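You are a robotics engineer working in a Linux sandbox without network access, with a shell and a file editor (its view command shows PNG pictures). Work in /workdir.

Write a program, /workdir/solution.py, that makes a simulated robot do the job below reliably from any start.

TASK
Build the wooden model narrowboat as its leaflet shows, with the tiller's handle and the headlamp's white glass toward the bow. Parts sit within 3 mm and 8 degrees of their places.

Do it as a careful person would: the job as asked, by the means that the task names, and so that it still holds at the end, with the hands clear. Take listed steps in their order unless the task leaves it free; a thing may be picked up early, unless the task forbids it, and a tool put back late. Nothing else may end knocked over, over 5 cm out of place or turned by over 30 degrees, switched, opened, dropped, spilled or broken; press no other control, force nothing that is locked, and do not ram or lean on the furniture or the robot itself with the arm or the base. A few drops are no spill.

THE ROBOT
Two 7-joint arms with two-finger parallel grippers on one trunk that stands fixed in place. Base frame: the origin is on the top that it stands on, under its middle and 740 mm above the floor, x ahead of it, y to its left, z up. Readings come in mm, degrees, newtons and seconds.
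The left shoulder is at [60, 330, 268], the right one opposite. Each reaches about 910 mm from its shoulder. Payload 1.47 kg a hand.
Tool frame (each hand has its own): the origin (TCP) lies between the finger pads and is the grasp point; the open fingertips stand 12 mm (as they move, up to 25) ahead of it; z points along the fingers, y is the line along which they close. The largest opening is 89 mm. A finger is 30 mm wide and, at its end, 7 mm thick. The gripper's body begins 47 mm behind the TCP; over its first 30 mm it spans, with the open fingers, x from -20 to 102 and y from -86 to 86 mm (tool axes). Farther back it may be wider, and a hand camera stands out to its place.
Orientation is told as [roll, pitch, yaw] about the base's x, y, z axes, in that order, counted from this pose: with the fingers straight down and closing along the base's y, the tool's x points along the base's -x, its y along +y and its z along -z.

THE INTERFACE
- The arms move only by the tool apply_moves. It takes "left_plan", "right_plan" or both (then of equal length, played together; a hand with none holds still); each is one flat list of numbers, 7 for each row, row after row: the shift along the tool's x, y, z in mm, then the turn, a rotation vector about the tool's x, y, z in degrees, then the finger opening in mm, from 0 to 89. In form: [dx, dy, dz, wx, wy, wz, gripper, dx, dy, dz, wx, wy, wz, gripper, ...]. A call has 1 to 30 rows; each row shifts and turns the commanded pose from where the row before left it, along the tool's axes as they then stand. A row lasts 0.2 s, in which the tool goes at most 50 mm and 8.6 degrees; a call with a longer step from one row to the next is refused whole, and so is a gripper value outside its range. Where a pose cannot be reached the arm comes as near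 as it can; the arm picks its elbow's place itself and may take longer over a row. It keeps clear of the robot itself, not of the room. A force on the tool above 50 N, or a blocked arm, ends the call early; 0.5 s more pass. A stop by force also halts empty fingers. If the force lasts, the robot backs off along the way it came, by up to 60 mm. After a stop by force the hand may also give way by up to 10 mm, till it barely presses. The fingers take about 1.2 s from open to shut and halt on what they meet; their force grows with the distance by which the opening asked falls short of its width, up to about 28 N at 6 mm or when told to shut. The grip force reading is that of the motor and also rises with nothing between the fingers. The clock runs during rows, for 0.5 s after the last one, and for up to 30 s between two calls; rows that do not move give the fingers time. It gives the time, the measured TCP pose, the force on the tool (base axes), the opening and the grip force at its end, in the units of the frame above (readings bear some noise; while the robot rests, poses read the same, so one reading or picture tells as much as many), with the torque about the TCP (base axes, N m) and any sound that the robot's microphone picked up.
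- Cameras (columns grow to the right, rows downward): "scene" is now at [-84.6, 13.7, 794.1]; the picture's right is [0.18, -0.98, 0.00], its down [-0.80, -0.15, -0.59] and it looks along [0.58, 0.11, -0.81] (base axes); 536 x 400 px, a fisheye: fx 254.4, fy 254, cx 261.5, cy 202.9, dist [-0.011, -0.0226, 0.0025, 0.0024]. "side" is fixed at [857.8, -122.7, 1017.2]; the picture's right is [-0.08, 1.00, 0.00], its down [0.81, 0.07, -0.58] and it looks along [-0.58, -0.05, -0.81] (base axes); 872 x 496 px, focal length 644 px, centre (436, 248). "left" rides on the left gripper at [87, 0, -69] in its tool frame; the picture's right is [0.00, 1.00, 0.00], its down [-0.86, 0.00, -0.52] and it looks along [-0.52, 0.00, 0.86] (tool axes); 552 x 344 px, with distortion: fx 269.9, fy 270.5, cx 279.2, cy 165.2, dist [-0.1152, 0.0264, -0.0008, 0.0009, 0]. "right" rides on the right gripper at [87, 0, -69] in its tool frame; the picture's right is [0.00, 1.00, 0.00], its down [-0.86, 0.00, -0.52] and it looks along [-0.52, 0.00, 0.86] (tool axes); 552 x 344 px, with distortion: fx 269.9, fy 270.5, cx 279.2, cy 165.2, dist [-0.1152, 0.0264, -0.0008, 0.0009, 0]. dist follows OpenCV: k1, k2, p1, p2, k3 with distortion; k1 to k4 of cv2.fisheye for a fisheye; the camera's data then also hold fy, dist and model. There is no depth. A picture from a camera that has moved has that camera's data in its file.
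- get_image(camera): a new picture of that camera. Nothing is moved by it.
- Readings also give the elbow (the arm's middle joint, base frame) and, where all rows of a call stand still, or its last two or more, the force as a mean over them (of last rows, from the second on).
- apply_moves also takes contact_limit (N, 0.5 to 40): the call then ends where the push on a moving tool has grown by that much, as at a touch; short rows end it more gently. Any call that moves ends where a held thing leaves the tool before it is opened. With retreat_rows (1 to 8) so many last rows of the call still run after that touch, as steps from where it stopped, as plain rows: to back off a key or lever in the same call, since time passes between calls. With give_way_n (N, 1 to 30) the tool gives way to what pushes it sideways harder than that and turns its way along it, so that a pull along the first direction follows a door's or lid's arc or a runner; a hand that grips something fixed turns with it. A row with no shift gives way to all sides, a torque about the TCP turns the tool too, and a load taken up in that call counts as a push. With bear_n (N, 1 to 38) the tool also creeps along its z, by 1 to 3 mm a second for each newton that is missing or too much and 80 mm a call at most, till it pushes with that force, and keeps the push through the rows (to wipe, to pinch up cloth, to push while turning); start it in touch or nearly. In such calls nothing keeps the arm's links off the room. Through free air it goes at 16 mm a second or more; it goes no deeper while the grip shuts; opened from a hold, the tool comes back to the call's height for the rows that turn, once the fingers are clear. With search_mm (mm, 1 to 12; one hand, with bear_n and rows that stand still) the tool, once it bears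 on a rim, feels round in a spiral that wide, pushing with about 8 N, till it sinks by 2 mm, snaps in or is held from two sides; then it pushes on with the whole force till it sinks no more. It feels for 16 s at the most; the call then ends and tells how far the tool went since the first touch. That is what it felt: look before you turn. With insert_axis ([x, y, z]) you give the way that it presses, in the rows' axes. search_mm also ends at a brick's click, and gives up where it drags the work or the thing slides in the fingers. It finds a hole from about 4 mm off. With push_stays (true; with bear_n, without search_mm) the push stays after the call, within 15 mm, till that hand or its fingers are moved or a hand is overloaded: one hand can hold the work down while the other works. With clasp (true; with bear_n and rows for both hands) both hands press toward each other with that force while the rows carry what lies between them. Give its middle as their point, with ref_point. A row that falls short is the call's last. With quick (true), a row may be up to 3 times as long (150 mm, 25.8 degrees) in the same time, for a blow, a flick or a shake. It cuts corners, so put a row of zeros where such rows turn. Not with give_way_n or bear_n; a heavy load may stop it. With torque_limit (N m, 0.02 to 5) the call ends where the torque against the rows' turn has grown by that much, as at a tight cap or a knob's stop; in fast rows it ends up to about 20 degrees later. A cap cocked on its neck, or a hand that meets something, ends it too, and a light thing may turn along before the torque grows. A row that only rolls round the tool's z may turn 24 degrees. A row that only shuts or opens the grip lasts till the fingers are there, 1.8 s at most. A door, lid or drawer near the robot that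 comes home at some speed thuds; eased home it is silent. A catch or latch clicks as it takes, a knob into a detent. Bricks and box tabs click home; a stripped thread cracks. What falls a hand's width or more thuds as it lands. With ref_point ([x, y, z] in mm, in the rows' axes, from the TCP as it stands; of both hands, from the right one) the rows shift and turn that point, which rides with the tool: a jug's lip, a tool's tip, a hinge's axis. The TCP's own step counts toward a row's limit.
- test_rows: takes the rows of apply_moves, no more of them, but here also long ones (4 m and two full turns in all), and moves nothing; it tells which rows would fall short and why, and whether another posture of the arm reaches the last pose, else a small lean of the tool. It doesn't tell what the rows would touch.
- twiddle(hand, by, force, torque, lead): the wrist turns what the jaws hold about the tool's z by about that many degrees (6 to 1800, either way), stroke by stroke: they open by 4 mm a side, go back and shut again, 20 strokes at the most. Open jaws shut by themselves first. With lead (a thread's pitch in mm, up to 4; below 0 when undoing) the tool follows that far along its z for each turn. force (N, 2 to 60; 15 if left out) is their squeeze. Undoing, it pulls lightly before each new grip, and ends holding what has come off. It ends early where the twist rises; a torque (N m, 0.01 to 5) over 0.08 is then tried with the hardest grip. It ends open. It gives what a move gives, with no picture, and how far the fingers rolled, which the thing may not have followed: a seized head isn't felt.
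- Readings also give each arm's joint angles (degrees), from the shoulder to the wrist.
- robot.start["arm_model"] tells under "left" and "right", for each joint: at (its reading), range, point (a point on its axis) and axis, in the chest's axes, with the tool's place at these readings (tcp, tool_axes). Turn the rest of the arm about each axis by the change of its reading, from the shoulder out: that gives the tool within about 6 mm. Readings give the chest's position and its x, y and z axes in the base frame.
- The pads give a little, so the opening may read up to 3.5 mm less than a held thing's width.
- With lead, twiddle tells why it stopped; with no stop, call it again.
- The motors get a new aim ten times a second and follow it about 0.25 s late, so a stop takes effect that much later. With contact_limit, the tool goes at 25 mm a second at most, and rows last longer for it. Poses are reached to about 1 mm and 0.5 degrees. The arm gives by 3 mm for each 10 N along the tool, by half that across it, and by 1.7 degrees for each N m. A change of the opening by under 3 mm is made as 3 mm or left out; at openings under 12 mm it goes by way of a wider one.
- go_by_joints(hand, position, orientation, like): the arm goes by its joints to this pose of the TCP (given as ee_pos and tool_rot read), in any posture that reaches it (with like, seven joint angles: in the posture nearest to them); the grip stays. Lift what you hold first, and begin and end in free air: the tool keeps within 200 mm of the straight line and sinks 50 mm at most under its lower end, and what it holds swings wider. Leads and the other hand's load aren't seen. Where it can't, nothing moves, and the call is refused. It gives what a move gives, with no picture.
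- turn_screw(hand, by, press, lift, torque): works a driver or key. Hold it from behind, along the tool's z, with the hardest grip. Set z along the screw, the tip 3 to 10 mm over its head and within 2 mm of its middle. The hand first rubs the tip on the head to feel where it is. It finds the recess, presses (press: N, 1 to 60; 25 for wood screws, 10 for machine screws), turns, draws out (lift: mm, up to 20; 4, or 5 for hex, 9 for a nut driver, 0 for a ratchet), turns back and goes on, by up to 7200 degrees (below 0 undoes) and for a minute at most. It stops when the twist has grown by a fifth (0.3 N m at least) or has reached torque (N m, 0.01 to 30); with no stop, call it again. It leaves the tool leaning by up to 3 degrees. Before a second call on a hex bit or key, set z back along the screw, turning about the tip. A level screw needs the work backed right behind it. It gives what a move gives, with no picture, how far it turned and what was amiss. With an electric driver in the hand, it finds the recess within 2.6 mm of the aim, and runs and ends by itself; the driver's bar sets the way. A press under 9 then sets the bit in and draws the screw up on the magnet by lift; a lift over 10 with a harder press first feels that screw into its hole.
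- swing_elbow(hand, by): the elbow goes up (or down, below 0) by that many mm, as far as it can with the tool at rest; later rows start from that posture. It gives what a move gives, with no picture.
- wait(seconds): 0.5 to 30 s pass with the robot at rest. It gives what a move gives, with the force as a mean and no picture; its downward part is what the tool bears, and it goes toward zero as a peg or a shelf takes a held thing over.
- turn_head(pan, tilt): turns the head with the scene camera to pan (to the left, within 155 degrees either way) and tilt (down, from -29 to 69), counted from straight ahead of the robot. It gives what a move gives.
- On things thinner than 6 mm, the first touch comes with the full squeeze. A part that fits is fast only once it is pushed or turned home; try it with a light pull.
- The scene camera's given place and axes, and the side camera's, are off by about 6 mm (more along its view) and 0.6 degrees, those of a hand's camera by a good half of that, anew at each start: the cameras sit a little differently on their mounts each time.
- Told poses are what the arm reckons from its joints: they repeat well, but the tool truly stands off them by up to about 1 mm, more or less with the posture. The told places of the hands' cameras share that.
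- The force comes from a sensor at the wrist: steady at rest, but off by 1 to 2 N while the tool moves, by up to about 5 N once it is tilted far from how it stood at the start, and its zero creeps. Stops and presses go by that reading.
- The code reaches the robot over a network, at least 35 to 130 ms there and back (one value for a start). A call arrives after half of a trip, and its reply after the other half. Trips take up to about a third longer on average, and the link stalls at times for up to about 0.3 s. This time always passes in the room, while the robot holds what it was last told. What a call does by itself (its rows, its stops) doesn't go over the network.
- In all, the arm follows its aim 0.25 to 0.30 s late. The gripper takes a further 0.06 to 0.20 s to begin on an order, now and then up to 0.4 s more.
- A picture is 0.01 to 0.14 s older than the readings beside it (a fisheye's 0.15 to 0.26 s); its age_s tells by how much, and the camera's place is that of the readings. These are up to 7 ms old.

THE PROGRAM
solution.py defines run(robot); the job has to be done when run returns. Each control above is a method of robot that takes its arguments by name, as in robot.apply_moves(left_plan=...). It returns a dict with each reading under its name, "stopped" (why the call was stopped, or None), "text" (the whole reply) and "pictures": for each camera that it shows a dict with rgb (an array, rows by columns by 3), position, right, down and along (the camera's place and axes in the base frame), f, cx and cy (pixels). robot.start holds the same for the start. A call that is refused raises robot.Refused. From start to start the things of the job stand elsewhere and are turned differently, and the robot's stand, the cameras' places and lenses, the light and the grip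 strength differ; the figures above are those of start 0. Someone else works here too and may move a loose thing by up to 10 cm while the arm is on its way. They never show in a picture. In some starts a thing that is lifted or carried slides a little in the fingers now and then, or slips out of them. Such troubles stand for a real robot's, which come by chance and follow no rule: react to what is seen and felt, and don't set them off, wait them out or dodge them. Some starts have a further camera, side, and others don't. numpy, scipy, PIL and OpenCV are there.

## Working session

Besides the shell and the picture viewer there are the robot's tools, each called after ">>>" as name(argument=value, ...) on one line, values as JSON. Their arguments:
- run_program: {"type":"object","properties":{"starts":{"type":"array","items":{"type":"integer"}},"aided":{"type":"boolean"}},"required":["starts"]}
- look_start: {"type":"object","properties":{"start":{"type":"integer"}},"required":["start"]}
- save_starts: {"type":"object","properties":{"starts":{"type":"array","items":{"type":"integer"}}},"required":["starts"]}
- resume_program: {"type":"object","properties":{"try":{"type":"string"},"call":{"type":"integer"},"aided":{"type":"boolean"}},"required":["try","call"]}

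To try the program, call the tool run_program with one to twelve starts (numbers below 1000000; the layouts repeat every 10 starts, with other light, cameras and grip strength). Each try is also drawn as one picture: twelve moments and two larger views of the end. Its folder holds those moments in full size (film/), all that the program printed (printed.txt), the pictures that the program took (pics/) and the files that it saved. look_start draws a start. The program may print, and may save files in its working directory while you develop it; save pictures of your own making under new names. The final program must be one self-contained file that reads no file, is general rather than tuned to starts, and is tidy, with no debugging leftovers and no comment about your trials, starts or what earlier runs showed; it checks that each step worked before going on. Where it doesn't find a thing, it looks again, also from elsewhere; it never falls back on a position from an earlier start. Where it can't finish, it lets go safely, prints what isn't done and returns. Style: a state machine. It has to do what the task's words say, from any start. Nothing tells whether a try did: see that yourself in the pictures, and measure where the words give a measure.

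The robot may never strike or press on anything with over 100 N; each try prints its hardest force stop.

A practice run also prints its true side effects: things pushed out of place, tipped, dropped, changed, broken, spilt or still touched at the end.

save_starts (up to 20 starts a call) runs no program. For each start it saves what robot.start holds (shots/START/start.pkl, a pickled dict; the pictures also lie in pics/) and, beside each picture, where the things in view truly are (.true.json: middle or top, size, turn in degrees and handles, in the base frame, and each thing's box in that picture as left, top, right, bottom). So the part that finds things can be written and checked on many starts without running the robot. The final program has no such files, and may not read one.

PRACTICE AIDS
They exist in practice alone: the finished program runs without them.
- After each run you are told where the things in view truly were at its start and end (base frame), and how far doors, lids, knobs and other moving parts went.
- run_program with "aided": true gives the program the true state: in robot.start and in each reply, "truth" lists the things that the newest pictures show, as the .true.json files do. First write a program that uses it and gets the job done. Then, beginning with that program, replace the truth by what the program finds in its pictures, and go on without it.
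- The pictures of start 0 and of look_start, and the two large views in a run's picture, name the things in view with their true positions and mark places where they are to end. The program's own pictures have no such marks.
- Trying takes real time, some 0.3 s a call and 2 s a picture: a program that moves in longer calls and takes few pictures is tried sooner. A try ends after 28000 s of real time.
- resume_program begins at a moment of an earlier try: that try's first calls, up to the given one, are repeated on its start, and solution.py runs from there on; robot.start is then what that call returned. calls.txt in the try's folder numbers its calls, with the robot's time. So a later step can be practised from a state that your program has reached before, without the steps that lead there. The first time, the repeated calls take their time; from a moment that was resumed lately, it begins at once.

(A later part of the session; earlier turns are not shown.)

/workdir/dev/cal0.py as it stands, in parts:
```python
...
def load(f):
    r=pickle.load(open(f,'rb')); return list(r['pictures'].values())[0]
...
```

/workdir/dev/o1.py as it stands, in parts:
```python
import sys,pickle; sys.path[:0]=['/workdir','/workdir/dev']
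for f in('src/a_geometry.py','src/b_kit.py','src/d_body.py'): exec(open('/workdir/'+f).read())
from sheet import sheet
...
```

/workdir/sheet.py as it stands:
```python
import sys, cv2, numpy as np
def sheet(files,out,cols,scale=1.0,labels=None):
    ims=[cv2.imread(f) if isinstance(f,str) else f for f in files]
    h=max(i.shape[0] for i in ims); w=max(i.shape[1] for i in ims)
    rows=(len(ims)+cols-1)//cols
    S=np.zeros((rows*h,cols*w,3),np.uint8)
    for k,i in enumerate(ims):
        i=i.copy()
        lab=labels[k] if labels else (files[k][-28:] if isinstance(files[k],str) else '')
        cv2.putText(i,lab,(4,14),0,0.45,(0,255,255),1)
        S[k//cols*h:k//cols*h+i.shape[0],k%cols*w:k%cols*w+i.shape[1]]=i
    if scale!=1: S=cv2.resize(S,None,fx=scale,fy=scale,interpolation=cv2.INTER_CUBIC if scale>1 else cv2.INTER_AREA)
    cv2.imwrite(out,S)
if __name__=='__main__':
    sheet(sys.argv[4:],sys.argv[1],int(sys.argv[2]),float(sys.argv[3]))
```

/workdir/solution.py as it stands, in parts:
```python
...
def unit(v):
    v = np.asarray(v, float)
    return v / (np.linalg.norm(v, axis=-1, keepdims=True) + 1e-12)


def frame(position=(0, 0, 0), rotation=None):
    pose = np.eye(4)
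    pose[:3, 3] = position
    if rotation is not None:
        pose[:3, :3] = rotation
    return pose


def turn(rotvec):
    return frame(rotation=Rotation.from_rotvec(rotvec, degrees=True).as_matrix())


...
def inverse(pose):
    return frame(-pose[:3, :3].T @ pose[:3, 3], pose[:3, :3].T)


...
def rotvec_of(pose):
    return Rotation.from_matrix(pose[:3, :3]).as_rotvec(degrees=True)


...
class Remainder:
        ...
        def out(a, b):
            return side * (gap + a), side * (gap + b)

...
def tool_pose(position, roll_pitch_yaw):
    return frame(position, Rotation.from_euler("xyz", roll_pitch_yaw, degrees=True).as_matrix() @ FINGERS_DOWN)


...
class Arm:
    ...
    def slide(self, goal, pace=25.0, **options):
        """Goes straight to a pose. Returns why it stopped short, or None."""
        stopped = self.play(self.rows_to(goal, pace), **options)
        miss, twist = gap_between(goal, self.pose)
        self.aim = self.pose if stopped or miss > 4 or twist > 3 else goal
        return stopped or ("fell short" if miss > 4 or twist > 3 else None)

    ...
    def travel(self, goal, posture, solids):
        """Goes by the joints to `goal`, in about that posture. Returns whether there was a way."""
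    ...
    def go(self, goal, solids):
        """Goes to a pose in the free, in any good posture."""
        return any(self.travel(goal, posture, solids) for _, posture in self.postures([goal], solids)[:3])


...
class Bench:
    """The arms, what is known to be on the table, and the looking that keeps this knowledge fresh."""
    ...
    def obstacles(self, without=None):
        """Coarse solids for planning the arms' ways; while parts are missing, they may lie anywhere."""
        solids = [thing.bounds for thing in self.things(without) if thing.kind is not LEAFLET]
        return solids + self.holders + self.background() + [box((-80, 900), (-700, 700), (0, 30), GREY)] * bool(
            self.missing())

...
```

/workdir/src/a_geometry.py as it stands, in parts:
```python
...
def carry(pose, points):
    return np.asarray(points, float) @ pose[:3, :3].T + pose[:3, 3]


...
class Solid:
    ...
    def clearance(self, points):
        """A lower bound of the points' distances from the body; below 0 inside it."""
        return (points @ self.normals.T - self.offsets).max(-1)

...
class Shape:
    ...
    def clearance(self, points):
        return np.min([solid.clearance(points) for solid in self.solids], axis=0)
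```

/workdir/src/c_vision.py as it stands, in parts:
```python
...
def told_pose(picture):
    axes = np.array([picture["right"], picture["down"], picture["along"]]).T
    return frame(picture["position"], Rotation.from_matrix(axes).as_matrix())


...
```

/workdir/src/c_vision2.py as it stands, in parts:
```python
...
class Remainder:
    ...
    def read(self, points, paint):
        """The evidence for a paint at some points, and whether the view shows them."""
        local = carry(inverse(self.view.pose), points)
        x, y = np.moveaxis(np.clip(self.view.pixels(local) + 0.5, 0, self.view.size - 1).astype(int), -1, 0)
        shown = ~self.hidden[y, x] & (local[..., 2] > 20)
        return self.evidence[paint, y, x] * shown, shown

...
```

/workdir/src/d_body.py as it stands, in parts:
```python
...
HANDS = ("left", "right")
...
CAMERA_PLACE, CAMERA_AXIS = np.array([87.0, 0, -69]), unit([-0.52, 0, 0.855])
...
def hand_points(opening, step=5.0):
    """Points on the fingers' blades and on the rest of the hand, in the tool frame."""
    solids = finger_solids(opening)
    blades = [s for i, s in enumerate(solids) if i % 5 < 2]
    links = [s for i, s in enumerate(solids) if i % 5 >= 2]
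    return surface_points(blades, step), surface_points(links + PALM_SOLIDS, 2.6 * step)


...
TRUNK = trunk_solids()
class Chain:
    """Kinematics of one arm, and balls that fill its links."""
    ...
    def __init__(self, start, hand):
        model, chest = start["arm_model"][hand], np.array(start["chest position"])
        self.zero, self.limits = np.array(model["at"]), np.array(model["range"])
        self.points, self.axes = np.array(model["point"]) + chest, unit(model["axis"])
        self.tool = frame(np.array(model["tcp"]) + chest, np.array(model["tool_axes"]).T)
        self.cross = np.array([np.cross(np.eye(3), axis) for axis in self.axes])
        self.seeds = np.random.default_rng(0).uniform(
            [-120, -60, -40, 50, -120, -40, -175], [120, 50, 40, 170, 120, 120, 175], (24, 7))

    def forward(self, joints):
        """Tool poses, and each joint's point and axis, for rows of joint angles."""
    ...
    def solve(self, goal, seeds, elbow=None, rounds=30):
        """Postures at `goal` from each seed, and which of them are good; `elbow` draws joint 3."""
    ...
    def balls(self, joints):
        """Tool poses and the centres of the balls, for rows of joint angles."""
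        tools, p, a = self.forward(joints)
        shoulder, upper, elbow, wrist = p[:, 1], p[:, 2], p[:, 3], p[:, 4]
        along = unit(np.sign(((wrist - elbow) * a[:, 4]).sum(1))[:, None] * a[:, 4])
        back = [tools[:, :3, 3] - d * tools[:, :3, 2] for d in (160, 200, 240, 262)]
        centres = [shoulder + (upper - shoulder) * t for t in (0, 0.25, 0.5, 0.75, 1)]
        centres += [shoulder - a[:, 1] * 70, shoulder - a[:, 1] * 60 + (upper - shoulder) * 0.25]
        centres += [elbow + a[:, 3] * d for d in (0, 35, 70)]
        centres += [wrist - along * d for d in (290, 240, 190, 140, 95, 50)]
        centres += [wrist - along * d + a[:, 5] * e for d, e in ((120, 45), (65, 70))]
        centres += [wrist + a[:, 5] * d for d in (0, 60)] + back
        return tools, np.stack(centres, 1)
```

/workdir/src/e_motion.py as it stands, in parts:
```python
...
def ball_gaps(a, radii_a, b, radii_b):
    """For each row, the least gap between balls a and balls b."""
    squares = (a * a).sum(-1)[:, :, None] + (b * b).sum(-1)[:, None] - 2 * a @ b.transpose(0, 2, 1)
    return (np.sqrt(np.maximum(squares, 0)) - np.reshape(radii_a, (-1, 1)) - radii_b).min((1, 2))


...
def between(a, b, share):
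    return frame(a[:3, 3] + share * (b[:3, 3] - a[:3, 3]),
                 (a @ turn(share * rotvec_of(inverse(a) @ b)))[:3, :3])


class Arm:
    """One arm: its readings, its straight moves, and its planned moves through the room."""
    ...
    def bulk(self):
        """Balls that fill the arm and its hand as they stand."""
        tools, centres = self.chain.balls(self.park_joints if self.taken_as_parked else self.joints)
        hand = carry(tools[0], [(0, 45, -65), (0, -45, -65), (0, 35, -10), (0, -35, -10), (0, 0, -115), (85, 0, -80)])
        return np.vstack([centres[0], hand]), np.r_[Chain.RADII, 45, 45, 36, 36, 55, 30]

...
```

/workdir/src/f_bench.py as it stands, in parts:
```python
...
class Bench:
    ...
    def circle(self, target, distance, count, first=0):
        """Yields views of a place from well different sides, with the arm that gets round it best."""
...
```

View /workdir/v/a.png

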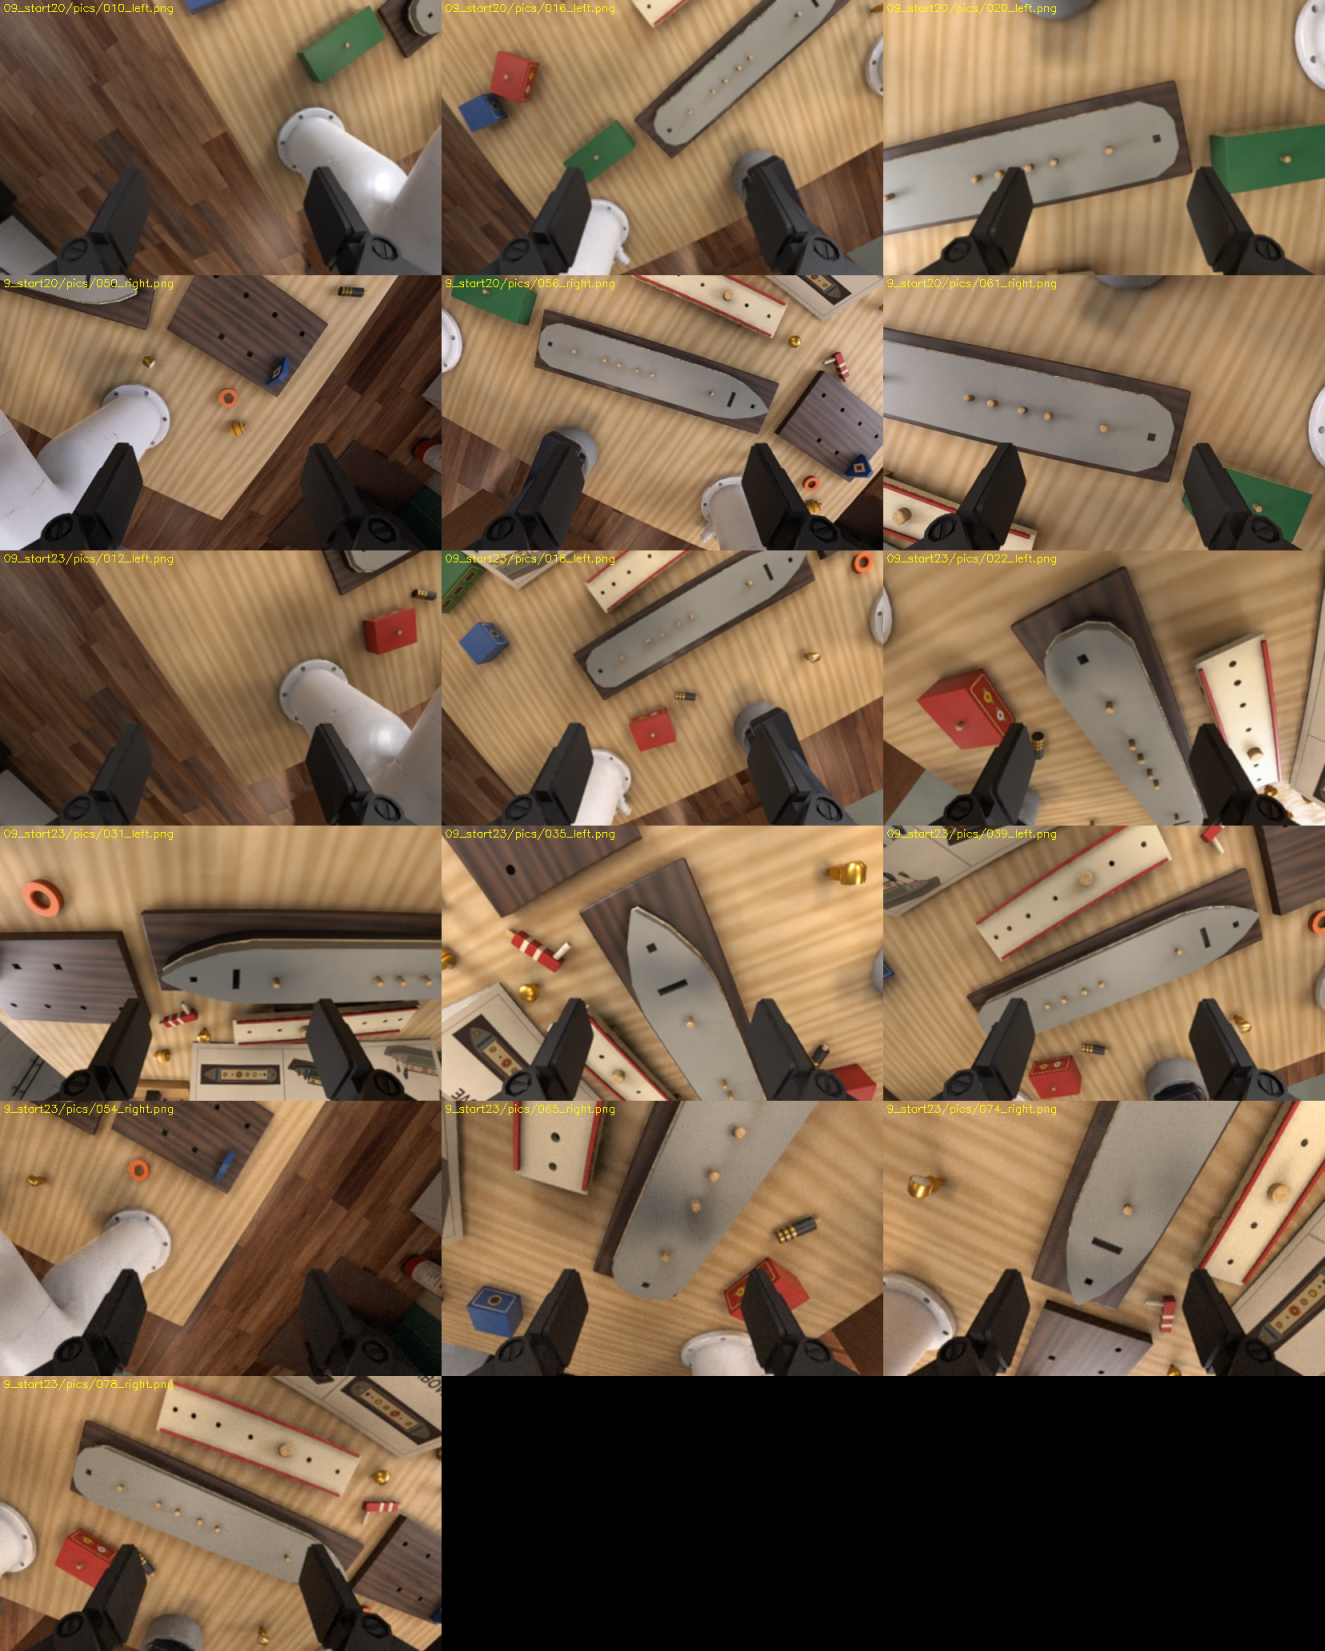

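```bash
cd /workdir && cat > dev/k1.py <<'E'
exec(open('/workdir/dev/env.py').read())
start=pickle.load(open('/workdir/shots/0/start.pkl','rb'))
for h in HANDS:
    c=Chain(start,h)
    s=1 if h=='left' else -1
    print(h,c.zero,c.limits.T)
    for q in ([-90,15,0,100,0,65,0],[-90,15,0,70,0,95,0],[-90,20,0,120,0,40,0],[-90,10,0,100,0,70,0],[-90,25,0,60,0,95,0],[-120,15,0,90,0,75,0]):
        T,p,a=c.forward(np.array(q,float)); print(q,T[0,:3,3].round(),T[0,:3,2].round(2),T[0,:3,0].round(2),'elbow',p[0,3].round(),'wrist',p[0,5].round())
for s in range(10):
    st=pickle.load(open(f'/workdir/shots/{s}/start.pkl','rb')); print(s,st['left_ee_pos'],st['right_ee_pos'],np.round(st['right_joint angles']))
E
python3 dev/k1.py; python3 sheet.py v/a.png 3 0.8 shots/{0,1,2,3,4,5}/pics/000_scene.png 2>/dev/null || ls shots/0 shots/0/pics
```

```text
left [  25.07   12.01   18.01   97.6    -3.92   70.93 -136.03] [[-175. -116. -175.   -3. -175.  -95. -175.]
 [ 175.  118.  175.  181.  175.  178.  175.]]
[-90, 15, 0, 100, 0, 65, 0] [ 60. 876. 216.] [-0.  0. -1.] [-0.  1.  0.] elbow [ 60. 457. 537.] wrist [ 60. 800. 463.]
[-90, 15, 0, 70, 0, 95, 0] [ 60. 867. 398.] [-0.  0. -1.] [-0.  1.  0.] elbow [ 60. 457. 537.] wrist [ 60. 791. 645.]
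[-90, 20, 0, 120, 0, 40, 0] [ 60. 835.  66.] [-0.  0. -1.] [0. 1. 0.] elbow [ 60. 480. 525.] wrist [ 60. 759. 313.]
[-90, 10, 0, 100, 0, 70, 0] [ 60. 857. 256.] [-0.  0. -1.] [-0.  1.  0.] elbow [ 60. 433. 547.] wrist [ 60. 781. 503.]
[-90, 25, 0, 60, 0, 95, 0] [ 60. 912. 372.] [-0.  0. -1.] [-0.  1.  0.] elbow [ 60. 501. 511.] wrist [ 60. 836. 619.]
[-120, 15, 0, 90, 0, 75, 0] [-217.  809.  277.] [-0. -0. -1.] [-0.5   0.87  0.  ] elbow [ -3. 440. 537.] wrist [-179.  743.  524.]
right [-68.05 -15.11  -3.15 114.36  -0.85  80.82 109.18] [[-175. -116. -175.   -3. -175.  -95. -175.]
 [ 175.  118.  175.  181.  175.  178.  175.]]
[-90, 15, 0, 100, 0, 65, 0] [  60. -876.  216.] [-0. -0. -1.] [ 0. -1.  0.] elbow [  60. -457.  537.] wrist [  60. -800.  463.]
[-90, 15, 0, 70, 0, 95, 0] [  60. -867.  398.] [-0. -0. -1.] [ 0. -1.  0.] elbow [  60. -457.  537.] wrist [  60. -791.  645.]
[-90, 20, 0, 120, 0, 40, 0] [  60. -835.   66.] [-0. -0. -1.] [ 0. -1.  0.] elbow [  60. -480.  525.] wrist [  60. -759.  313.]
[-90, 10, 0, 100, 0, 70, 0] [  60. -857.  256.] [-0. -0. -1.] [ 0. -1.  0.] elbow [  60. -433.  547.] wrist [  60. -781.  503.]
[-90, 25, 0, 60, 0, 95, 0] [  60. -912.  372.] [-0. -0. -1.] [ 0. -1.  0.] elbow [  60. -501.  511.] wrist [  60. -836.  618.]
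[-120, 15, 0, 90, 0, 75, 0] [-217. -809.  277.] [-0. -0. -1.] [-0.5  -0.87  0.  ] elbow [  -3. -440.  537.] wrist [-179. -744.  524.]
0 [462.3, -22.6, 259.2] [185.6, -710.4, 339.1] [-68. -15.  -3. 114.  -1.  81. 109.]
1 [343.8, 186.9, 342.2] [426.4, -180.8, 277.2] [  82.  -27.  -50.  124.  -21.   75. -139.]
2 [384.8, -71.9, 319.3] [68.0, -730.1, 295.0] [-80. -15.  -8. 122.  -2.  74.  93.]
3 [377.3, 102.0, 353.1] [375.2, -271.5, 340.7] [  72.  -46.  -40.  125.  -28.   93. -139.]
4 [390.3, 38.7, 300.6] [428.4, -414.6, 280.2] [-63. -27.  42. 127.  18.  75. 151.]
5 [395.6, 240.9, 314.4] [384.5, -75.2, 299.5] [  42.  -13.   -4.  119.   -1.   74. -141.]
6 [385.2, -68.9, 319.7] [461.8, -480.3, 357.0] [-66. -13.  40. 106.   8.  84. 152.]
7 [459.5, 57.0, 272.0] [354.4, -297.3, 325.5] [  69.  -53.  -39.  131.  -30.   94. -140.]
8 [435.5, 256.8, 251.9] [505.8, -106.7, 254.8] [   5.    5.   22.  107.   -2.   68. -152.]
9 [462.4, 2.7, 297.8] [376.9, -397.0, 312.4] [-48. -35.  27. 130.  15.  82. 152.]
```

View /workdir/v/a.png

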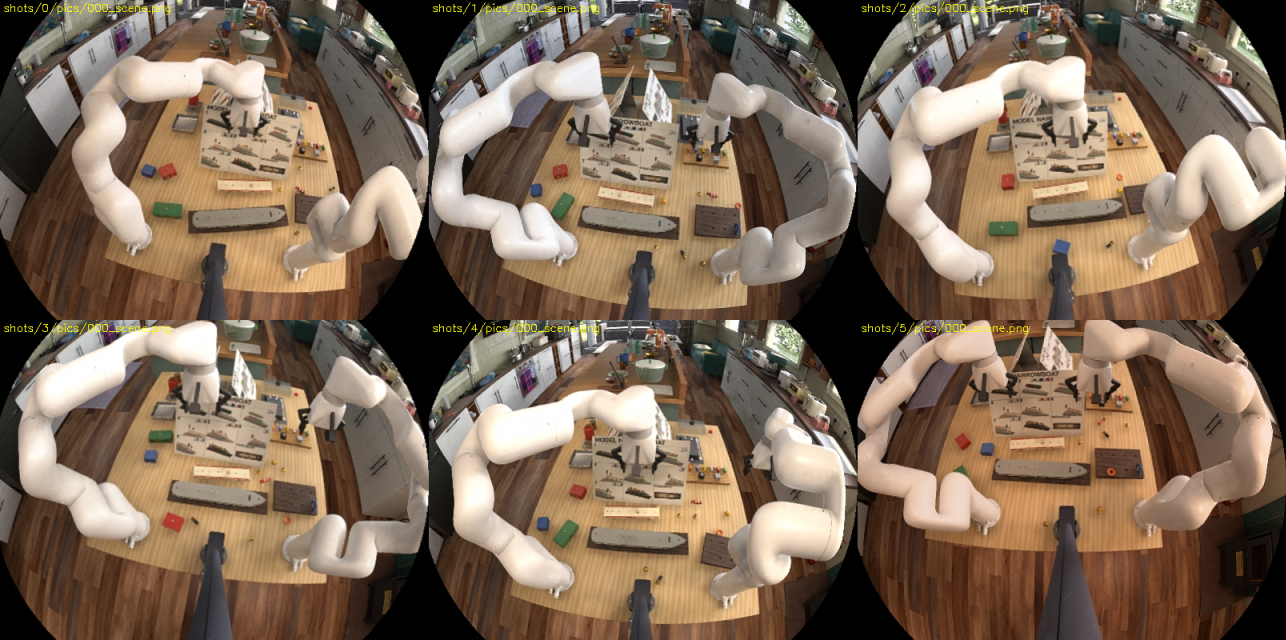

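```bash
cd /workdir && cat > dev/t8.py <<'E'

import pickle,re
def run(robot):
    B=Bench(robot); L,R=B.arms; out=[]
    for a in B.arms:
        p=a.pose; a.slide(frame((min(p[0,3],360),p[1,3],max(p[2,3],330)),p[:3,:3]))
    def test(a,g):
        d=inverse(a.aim)@g; r=robot.test_rows(**{a.hand+'_plan':[float(x) for x in [*d[:3,3],*rotvec_of(d),89]]}); return r['text']
    P=lambda x,y,z,yaw=-90,t=0,r=0: frame((x,y,z))@turn(Z*yaw)@tool_pose((0,0,0),(r,t,0))
    for park in ([-90,15,0,70,0,95,0],[-130,25,0,70,0,85,0]):
        park=np.array(park,float); ok=R.travel(R.chain.forward(park)[0][0],park,B.obstacles()); print('park',ok,R.joints)
        for s,gs in [((280,-130,130),[(60,-330,130),(170,-400,130),(40,-230,130)]),((130,-110,130),[(60,-330,130),(20,-280,130),(130,-330,130)]),((300,-330,130),[(60,-330,130),(100,-420,130)]),((260,-160,330),[(60,-330,330)])]:
            for yaw,t,r in ((-90,0,0),(180,0,0),(0,0,0),(90,0,0),(-90,-25,0),(90,25,0)):
                if not L.go(P(*s,yaw,t,r),B.obstacles()): print('no',s,yaw,t); continue
                line=[]
                for g in gs:
                    G=P(*g,yaw,t,r); txt=test(L,G); m=re.search(r'row 1: (.*?); short by ([\d.]+) mm',txt)
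                    out.append(dict(qL=L.joints,qR=R.joints,A=L.aim,G=G,txt=txt))
                    if m:
                        e=np.array(g)+unit(np.array(s)-g)*float(m[2]); line.append((m[1][-9:],int(np.hypot(e[0]-60,e[1]+330))))
                    else: line.append(txt[:12])
                print(s,yaw,t,*line)
    pickle.dump(out,open('probe.pkl','wb'))
E
cat src/*.py dev/t8.py > solution.py
```

```text
(no output)
```

>>> run_program(starts=[24], aided=true)

```text
start 24: the program ran to its end; ended at 311 s after 237 calls; force stops 0; side effects: none; picture: runs/011_start24/film.png
truly, at the start (base frame, mm): model hull middle [256.0, 29.0, 26.0], turned -90.0 degrees; red cabin middle [481.0, 340.0, 21.0], turned 77.0 degrees; blue cabin middle [283.0, 466.0, 17.0], turned 102.0 degrees; green cabin middle [253.0, 339.0, 21.0], turned 158.0 degrees; cabin roof middle [389.0, 68.0, 21.0], turned -86.0 degrees; model chimney middle [99.0, -64.0, 7.0], turned 63.0 degrees; model water can middle [408.0, -383.0, 10.0], turned -41.0 degrees; mushroom vent middle [135.0, -9.0, 12.0], turned -157.0 degrees; mushroom vent middle [387.0, -144.0, 12.0], turned 20.0 degrees; model life ring middle [310.0, -328.0, 5.0], turned 50.0 degrees; model tiller middle [460.0, -235.0, 6.0], turned 176.0 degrees; bow board middle [162.0, -416.0, 32.0], turned -104.0 degrees; model headlamp middle [382.0, -215.0, 18.0], turned -153.0 degrees; model boat leaflet middle [547.0, 44.0, 133.0], turned -90.0 degrees; roof rest middle [389.0, 68.0, 6.0], turned -86.0 degrees; peg board middle [214.0, -348.0, 8.0], turned -104.0 degrees
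truly, at the end (base frame, mm): model hull middle [256.0, 29.0, 26.0], turned -90.0 degrees; red cabin middle [481.0, 340.0, 21.0], turned 77.0 degrees; blue cabin middle [283.0, 466.0, 17.0], turned 102.0 degrees; green cabin middle [253.0, 339.0, 21.0], turned 158.0 degrees; cabin roof middle [389.0, 68.0, 21.0], turned -86.0 degrees; model chimney middle [99.0, -64.0, 7.0], turned 63.0 degrees; model water can middle [408.0, -383.0, 10.0], turned -41.0 degrees; mushroom vent middle [135.0, -9.0, 12.0], turned -157.0 degrees; mushroom vent middle [387.0, -144.0, 12.0], turned 20.0 degrees; model life ring middle [310.0, -328.0, 5.0], turned 50.0 degrees; model tiller middle [460.0, -235.0, 6.0], turned 176.0 degrees; bow board middle [162.0, -416.0, 32.0], turned -104.0 degrees; model headlamp middle [382.0, -215.0, 18.0], turned -153.0 degrees; peg board middle [214.0, -348.0, 8.0], turned -104.0 degrees; roof rest middle [389.0, 68.0, 6.0], turned -86.0 degrees; model boat leaflet middle [547.0, 44.0, 133.0], turned -90.0 degrees
2) ('other arm', 135)
(130, -110, 130) 180 0 ('other arm', 148) ('other arm', 155) ('other arm', 131)
(130, -110, 130) 0 0 ('other arm', 148) ('other arm', 155) ('other arm', 130)
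(130, -110, 130) 90 0 ('other arm', 166) ('other arm', 173) ('other arm', 152)
(130, -110, 130) -90 -25 ("ot's body", 88) ("ot's body", 80) ("ot's body", 104)
(130, -110, 130) 90 25 ('other arm', 130) ('other arm', 129) ('other arm', 142)
no (300, -330, 130) -90 0
no (300, -330, 130) 180 0
no (300, -330, 130) 0 0
(300, -330, 130) 90 0 ('other arm', 194) ('other arm', 195)
(300, -330, 130) -90 -25 ('other arm', 172) ('other arm', 182)
(300, -330, 130) 90 25 ('other arm', 175) ('other arm', 184)
no (260, -160, 330) -90 0
(260, -160, 330) 180 0 ('other arm', 159)
(260, -160, 330) 0 0 ('other arm', 159)
(260, -160, 330) 90 0 ('other arm', 169)
(260, -160, 330) -90 -25 ('other arm', 85)
(260, -160, 330) 90 25 ('other arm', 111)
park True [-127.8   24.7   -3.1   70.5    1.5   84.8   -1.1]
(280, -130, 130) -90 0 ('other arm', 114) ('other arm', 153) ('other arm', 129)
(280, -130, 130) 180 0 ('other arm', 115) ('other arm', 144) ('other arm', 144)
(280, -130, 130) 0 0 ('other arm', 117) ('other arm', 168) ('other arm', 144)
(280, -130, 130) 90 0 ('other arm', 120) ('other arm', 153) ('other arm', 155)
(280, -130, 130) -90 -25 ("ot's body", 110) ('other arm', 145) every row is
(280, -130, 130) 90 25 ('other arm', 120) ('other arm', 145) ('other arm', 133)
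(130, -110, 130) -90 0 ('other arm', 129) ('other arm', 131) ('other arm', 118)
(130, -110, 130) 180 0 ('other arm', 151) ('other arm', 155) ('other arm', 131)
(130, -110, 130) 0 0 ('other arm', 151) ('other arm', 155) ('other arm', 131)
(130, -110, 130) 90 0 ('other arm', 169) ('other arm', 173) ('other arm', 155)
(130, -110, 130) -90 -25 ('other arm', 88) ('other arm', 84) ("ot's body", 104)
(130, -110, 130) 90 25 ('other arm', 135) ('other arm', 140) ('other arm', 115)
(300, -330, 130) -90 0 ('other arm', 154) ('other arm', 170)
(300, -330, 130) 180 0 ('other arm', 163) ('other arm', 178)
(300, -330, 130) 0 0 ('other arm', 170) ('other arm', 196)
(300, -330, 130) 90 0 ('other arm', 157) ('other arm', 171)
no (300, -330, 130) -90 -25
(300, -330, 130) 90 25 ('other arm', 151) ('other arm', 156)
(260, -160, 330) -90 0 ('other arm', 85)
(260, -160, 330) 180 0 ('other arm', 99)
(260, -160, 330) 0 0 ('other arm', 99)
(260, -160, 330) 90 0 ('other arm', 110)
(260, -160, 330) -90 -25 ('other arm', 78)
(260, -160, 330) 90 25 ('other arm', 78)
```

```bash
cd /workdir && cat > dev/k2.py <<'E'
exec(open('/workdir/dev/env.py').read())
import re
start=pickle.load(open('/workdir/shots/4/start.pkl','rb'))
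class Rb: pass
rb=Rb(); rb.start=start; rd=dict(start)
L,R=[Arm(rb,h,rd) for h in HANDS]; L.mate=R; R.mate=L
D=pickle.load(open('runs/011_start24/probe.pkl','rb'))
def seg(a,b,n=25): return np.linspace(a,b,n)
def skel(c,q):
    T,p,a=c.forward(q); T,p=T[0],p[0]
    tcp=T[:3,3]; z=T[:3,2]
    return dict(col=seg(p[1]*[1,1,0],p[1]),up=seg(p[1],p[3]),fore=seg(p[3],p[5]),wr=seg(p[5],tcp-170*z),hand=seg(tcp-170*z,tcp-20*z),cam=carry(T,[CAMERA_PLACE]))
rows=[]
for d in D:
    m=re.search(r'row 1: (.*?); short by ([\d.]+) mm',d['txt'])
    if not m: continue
    A,G=d['A'],d['G']; n=np.linalg.norm(G[:3,3]-A[:3,3]); q=d['qL']
    for s in np.linspace(0,1-float(m[2])/n,10): q=L.chain.solve(between(A,G,s),q,rounds=4)[0][0]
    a,b=skel(L.chain,q),skel(R.chain,d['qR']); b['pole']=seg([-55,0,140],[-55,0,800],60)
    ds={(i,j):np.linalg.norm(a[i][:,None]-b[j],axis=2).min() for i in a for j in b}
    rd['right_joint angles']=d['qR']; mate,mr=R.bulk(); T,balls=L.chain.balls(q)
    hand=carry(T[0],np.vstack(hand_points(89,14.0)))[None]
    print(m[1][-9:],int(d['qR'][0]),T[0,:3,3].round(),T[0,:3,0].round(1),'| balls',ball_gaps(balls,Chain.RADII,mate[None],mr).round(),'hand',ball_gaps(hand,0,mate[None],mr).round(),'tr',(clearance(TRUNK[:3],balls[:,7:],200)-Chain.RADII[7:]).min().round(),[(f'{i}-{j}',int(v)) for (i,j),v in sorted(ds.items(),key=lambda kv:kv[1])[:3]])
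E
python3 dev/k2.py | awk 'NR%2==1' | cut -c1-170
```

```text
other arm -88 [ 179. -222.  130.] [-0.  1.  0.] | balls [71.] hand [49.] tr 60.0 [('hand-col', 161), ('hand-up', 161), ('wr-col', 164)]
other arm -88 [  90. -209.  130.] [-0.  1.  0.] | balls [34.] hand [35.] tr 24.0 [('hand-col', 124), ('hand-up', 124), ('wr-col', 128)]
other arm -88 [ 225. -264.  130.] [1. 0. 0.] | balls [88.] hand [79.] tr 55.0 [('hand-col', 178), ('hand-up', 178), ('wr-col', 181)]
other arm -88 [ 172. -228.  130.] [-1. -0.  0.] | balls [62.] hand [42.] tr 60.0 [('cam-col', 105), ('cam-up', 126), ('hand-col', 152)]
other arm -88 [ 115. -199.  130.] [-1. -0.  0.] | balls [52.] hand [32.] tr 34.0 [('cam-col', 135), ('hand-col', 142), ('hand-up', 142)]
other arm -88 [ 210. -302.  130.] [-0.   0.9 -0.4] | balls [86.] hand [49.] tr 62.0 [('hand-col', 154), ('hand-up', 171), ('wr-col', 181)]
other arm -88 [ 208. -306.  130.] [ 0.  -0.9  0.4] | balls [83.] hand [46.] tr 58.0 [('cam-col', 150), ('hand-col', 152), ('cam-up', 155)]
other arm -88 [  98. -212.  130.] [-0.  1.  0.] | balls [34.] hand [32.] tr 19.0 [('hand-col', 124), ('hand-up', 124), ('wr-col', 128)]
other arm -88 [ 130. -214.  130.] [-0.  1.  0.] | balls [45.] hand [32.] tr 32.0 [('hand-col', 135), ('hand-up', 135), ('wr-col', 139)]
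other arm -88 [  87. -177.  130.] [1. 0. 0.] | balls [65.] hand [33.] tr 18.0 [('fore-pole', 136), ('hand-col', 155), ('hand-up', 155)]
other arm -88 [ 105. -188.  130.] [-1. -0.  0.] | balls [59.] hand [33.] tr 31.0 [('cam-col', 148), ('hand-col', 149), ('hand-up', 149)]
other arm -88 [ 130. -220.  130.] [-1. -0.  0.] | balls [40.] hand [19.] tr 43.0 [('cam-col', 111), ('hand-col', 130), ('hand-up', 130)]
other arm -88 [  97. -161.  130.] [ 0. -1.  0.] | balls [83.] hand [27.] tr 28.0 [('cam-col', 90), ('cam-up', 113), ('fore-pole', 146)]
ot's body -88 [  87. -245.  130.] [-0.   0.9 -0.4] | balls [63.] hand [57.] tr 15.0 [('hand-col', 97), ('fore-pole', 133), ('hand-up', 138)]
ot's body -88 [ 130. -253.  130.] [-0.   0.9 -0.4] | balls [69.] hand [50.] tr 29.0 [('hand-col', 110), ('hand-up', 146), ('fore-pole', 155)]
other arm -88 [  71. -201.  130.] [ 0.  -0.9  0.4] | balls [105.] hand [20.] tr 4.0 [('cam-col', 80), ('cam-up', 89), ('fore-pole', 122)]
other arm -88 [ 255. -330.  130.] [ 0. -1.  0.] | balls [103.] hand [65.] tr 61.0 [('wr-up', 192), ('hand-col', 194), ('hand-up', 194)]
other arm -88 [ 233. -330.  130.] [-0.   0.9 -0.4] | balls [94.] hand [52.] tr 50.0 [('hand-col', 173), ('hand-up', 182), ('wr-col', 187)]
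other arm -88 [ 236. -330.  130.] [ 0.  -0.9  0.4] | balls [97.] hand [54.] tr 50.0 [('hand-col', 176), ('cam-col', 182), ('hand-up', 185)]
other arm -88 [ 182. -226.  330.] [1. 0. 0.] | balls [109.] hand [71.] tr 54.0 [('hand-up', 177), ('hand-col', 179), ('fore-pole', 184)]
other arm -88 [ 190. -220.  330.] [ 0. -1.  0.] | balls [118.] hand [71.] tr 57.0 [('cam-up', 149), ('cam-col', 185), ('hand-up', 186)]
other arm -88 [ 145. -257.  330.] [ 0.  -0.9  0.4] | balls [116.] hand [31.] tr 40.0 [('cam-up', 122), ('hand-up', 137), ('hand-col', 142)]
other arm -127 [ 211. -300.  130.] [-0.  1.  0.] | balls [63.] hand [32.] tr 46.0 [('hand-col', 153), ('hand-up', 153), ('wr-col', 156)]
other arm -127 [ 146. -252.  130.] [1. 0. 0.] | balls [26.] hand [7.] tr 37.0 [('hand-col', 116), ('hand-up', 116), ('wr-col', 120)]
other arm -127 [ 118. -197.  130.] [1. 0. 0.] | balls [55.] hand [35.] tr 26.0 [('hand-col', 145), ('hand-up', 145), ('wr-col', 148)]
other arm -127 [ 220. -278.  130.] [-1. -0.  0.] | balls [78.] hand [26.] tr 49.0 [('cam-col', 89), ('cam-up', 113), ('hand-col', 168)]
other arm -127 [ 150. -249.  130.] [ 0. -1.  0.] | balls [31.] hand [10.] tr 56.0 [('cam-col', 89), ('cam-up', 113), ('hand-col', 121)]
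other arm -127 [ 131. -192.  130.] [ 0. -1.  0.] | balls [65.] hand [25.] tr 42.0 [('cam-col', 87), ('cam-up', 111), ('hand-col', 155)]
other arm -127 [ 205. -314.  130.] [-0.   0.9 -0.4] | balls [76.] hand [40.] tr 60.0 [('hand-col', 147), ('hand-up', 162), ('wr-col', 170)]
other arm -127 [ 205. -314.  130.] [ 0.  -0.9  0.4] | balls [76.] hand [40.] tr 55.0 [('hand-col', 147), ('cam-col', 148), ('cam-up', 153)]
other arm -127 [  99. -206.  130.] [-0.  1.  0.] | balls [35.] hand [13.] tr 20.0 [('hand-col', 130), ('hand-up', 130), ('wr-col', 134)]
other arm -127 [ 130. -235.  130.] [-0.  1.  0.] | balls [28.] hand [12.] tr 32.0 [('hand-col', 118), ('hand-up', 118), ('wr-col', 122)]
other arm -127 [  87. -177.  130.] [1. 0. 0.] | balls [48.] hand [26.] tr 17.0 [('fore-pole', 135), ('hand-col', 155), ('hand-up', 155)]
other arm -127 [ 106. -185.  130.] [-1. -0.  0.] | balls [54.] hand [33.] tr 31.0 [('fore-pole', 150), ('cam-col', 150), ('hand-col', 152)]
other arm -127 [ 130. -219.  130.] [-1. -0.  0.] | balls [41.] hand [18.] tr 42.0 [('cam-col', 112), ('hand-col', 131), ('hand-up', 131)]
other arm -127 [  97. -161.  130.] [ 0. -1.  0.] | balls [66.] hand [27.] tr 27.0 [('cam-col', 90), ('cam-up', 113), ('fore-pole', 145)]
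other arm -127 [  87. -245.  130.] [-0.   0.9 -0.4] | balls [45.] hand [22.] tr 17.0 [('hand-col', 97), ('fore-pole', 134), ('hand-up', 138)]
ot's body -127 [ 130. -252.  130.] [-0.   0.9 -0.4] | balls [70.] hand [42.] tr 31.0 [('hand-col', 111), ('hand-up', 146), ('fore-pole', 157)]
other arm -127 [  78. -191.  130.] [ 0.  -0.9  0.4] | balls [88.] hand [20.] tr 7.0 [('cam-col', 91), ('cam-up', 99), ('fore-pole', 125)]
other arm -127 [ 215. -330.  130.] [-0.  1.  0.] | balls [64.] hand [33.] tr 48.0 [('hand-col', 154), ('hand-up', 154), ('wr-col', 158)]
other arm -127 [ 224. -330.  130.] [1. 0. 0.] | balls [73.] hand [78.] tr 51.0 [('hand-col', 163), ('hand-up', 163), ('wr-col', 166)]
other arm -127 [ 231. -330.  130.] [-1. -0.  0.] | balls [80.] hand [27.] tr 62.0 [('cam-col', 83), ('cam-up', 108), ('hand-col', 170)]
other arm -127 [ 218. -330.  130.] [ 0. -1.  0.] | balls [67.] hand [35.] tr 53.0 [('hand-col', 157), ('hand-up', 157), ('wr-col', 161)]
other arm -127 [ 212. -330.  130.] [ 0.  -0.9  0.4] | balls [74.] hand [38.] tr 52.0 [('hand-col', 152), ('cam-col', 159), ('hand-up', 162)]
other arm -127 [ 126. -274.  330.] [-0.  1.  0.] | balls [79.] hand [16.] tr 28.0 [('hand-up', 117), ('hand-col', 118), ('fore-pole', 152)]
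other arm -127 [ 136. -265.  330.] [-1. -0.  0.] | balls [91.] hand [25.] tr 38.0 [('cam-up', 121), ('hand-up', 128), ('hand-col', 129)]
other arm -127 [ 120. -279.  330.] [-0.   0.9 -0.4] | balls [115.] hand [14.] tr 32.0 [('hand-up', 115), ('hand-col', 116), ('fore-pole', 154)]
```

```bash
cd /workdir && cat > dev/k3.py <<'E'
exec(open('/workdir/dev/env.py').read())
ims=[]
for s in range(20):
    start=pickle.load(open(f'/workdir/shots/{s}/start.pkl','rb'))
    if 'side' not in start['pictures'] or s>9: continue
    p=start['pictures']['side']; im=p['rgb'][:,:,::-1].copy(); T=told_pose(p)
    for h in HANDS:
        c=Chain(start,h); q=np.array(start[h+'_joint angles']); _,b=c.balls(q)
        if not ims: print(h,c.forward(np.zeros(7))[2][0].round(1))
        for x,r in zip(carry(inverse(T),b[0]),Chain.RADII):
            cv2.circle(im,(int(x[0]/x[2]*p['f']+p['cx']),int(x[1]/x[2]*p['f']+p['cy'])),int(r/x[2]*p['f']),(0,0,255),1)
    ims.append(im[:330])
sheet(ims[:4],'v/a.png',2,1)
E
python3 dev/k3.py
```

```text
left [[ 0.  0. -1.]
 [-0.  1.  0.]
 [ 0.  0. -1.]
 [-0.  1.  0.]
 [ 0.  0. -1.]
 [-0.  1.  0.]
 [ 0.  0. -1.]]
right [[ 0.  0.  1.]
 [-0.  1.  0.]
 [-0. -0.  1.]
 [-0.  1. -0.]
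 [-0.  0.  1.]
 [-0.  1. -0.]
 [-0. -0.  1.]]
```

View /workdir/v/a.png

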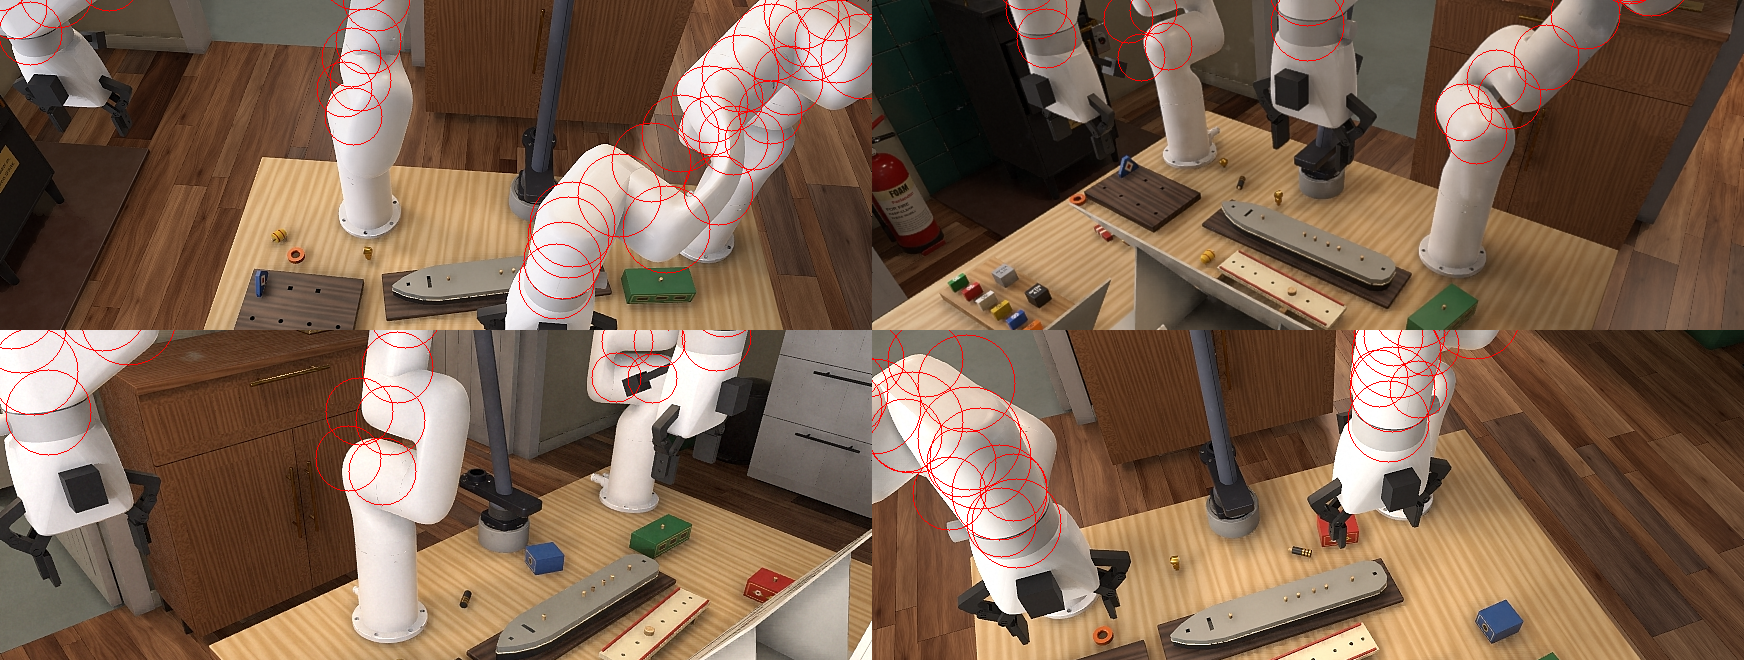

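```bash
cd /workdir && python3 - <<'E'
s=open('src/d_body.py').read()
s=s.replace('''        self.cross = np.array([np.cross(np.eye(3), axis) for axis in self.axes])
''','''        self.cross = np.array([np.cross(np.eye(3), axis) for axis in self.axes])
        self.mirror = 1 if hand == "right" else -1
''')
a=s.index("        centres = [shoulder + (upper")
s=s[:a]+'''        a = a * self.mirror
        centres = [shoulder + (upper - shoulder) * t for t in (0, 0.25, 0.5, 0.75, 1)]
        centres += [shoulder + a[:, 1] * 72, shoulder + a[:, 1] * 65 + (upper - shoulder) * 0.3]
        centres += [elbow - a[:, 3] * d for d in (0, 35, 70)]
        centres += [wrist - along * d for d in (290, 240, 190, 140, 95, 50)]
        centres += [wrist - along * d + a[:, 5] * e for d, e in ((120, 45), (65, 70))]
        centres += [wrist + a[:, 5] * d for d in (0, 60)] + back
        return tools, np.stack(centres, 1)
'''
open('src/d_body.py','w').write(s)
E
cat > dev/k3.py <<'E'
exec(open('/workdir/dev/env.py').read())
ims=[]
for s in (0,1,2,4):
    start=pickle.load(open(f'/workdir/shots/{s}/start.pkl','rb'))
    p=start['pictures']['scene']; k=1.7; im=cv2.resize(p['rgb'][:,:,::-1].copy(),None,fx=k,fy=k,interpolation=cv2.INTER_CUBIC); T=told_pose(p)
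    K=np.array([[p['f'],0,p['cx']],[0,p['fy'],p['cy']],[0,0,1.]])
    for h in HANDS:
        c=Chain(start,h); q=np.array(start[h+'_joint angles']); _,b=c.balls(q)
        for x,r in zip(carry(inverse(T),b[0]),Chain.RADII):
            u=unit(np.cross(x,Z)); v=unit(np.cross(x,u)); t=np.linspace(0,6.28,30)[:,None]
            pts=x+r*(np.cos(t)*u+np.sin(t)*v)
            uv=cv2.fisheye.projectPoints(pts[None],np.zeros(3),np.zeros(3),K,np.array(p['dist']))[0][0]
            cv2.polylines(im,[(uv*k).astype(np.int32)],True,(0,0,255),1)
    ims.append(im[40:620])
sheet(ims[:4],'v/a.png',2,1)
E
python3 dev/k3.py
```

```text
(no output)
```

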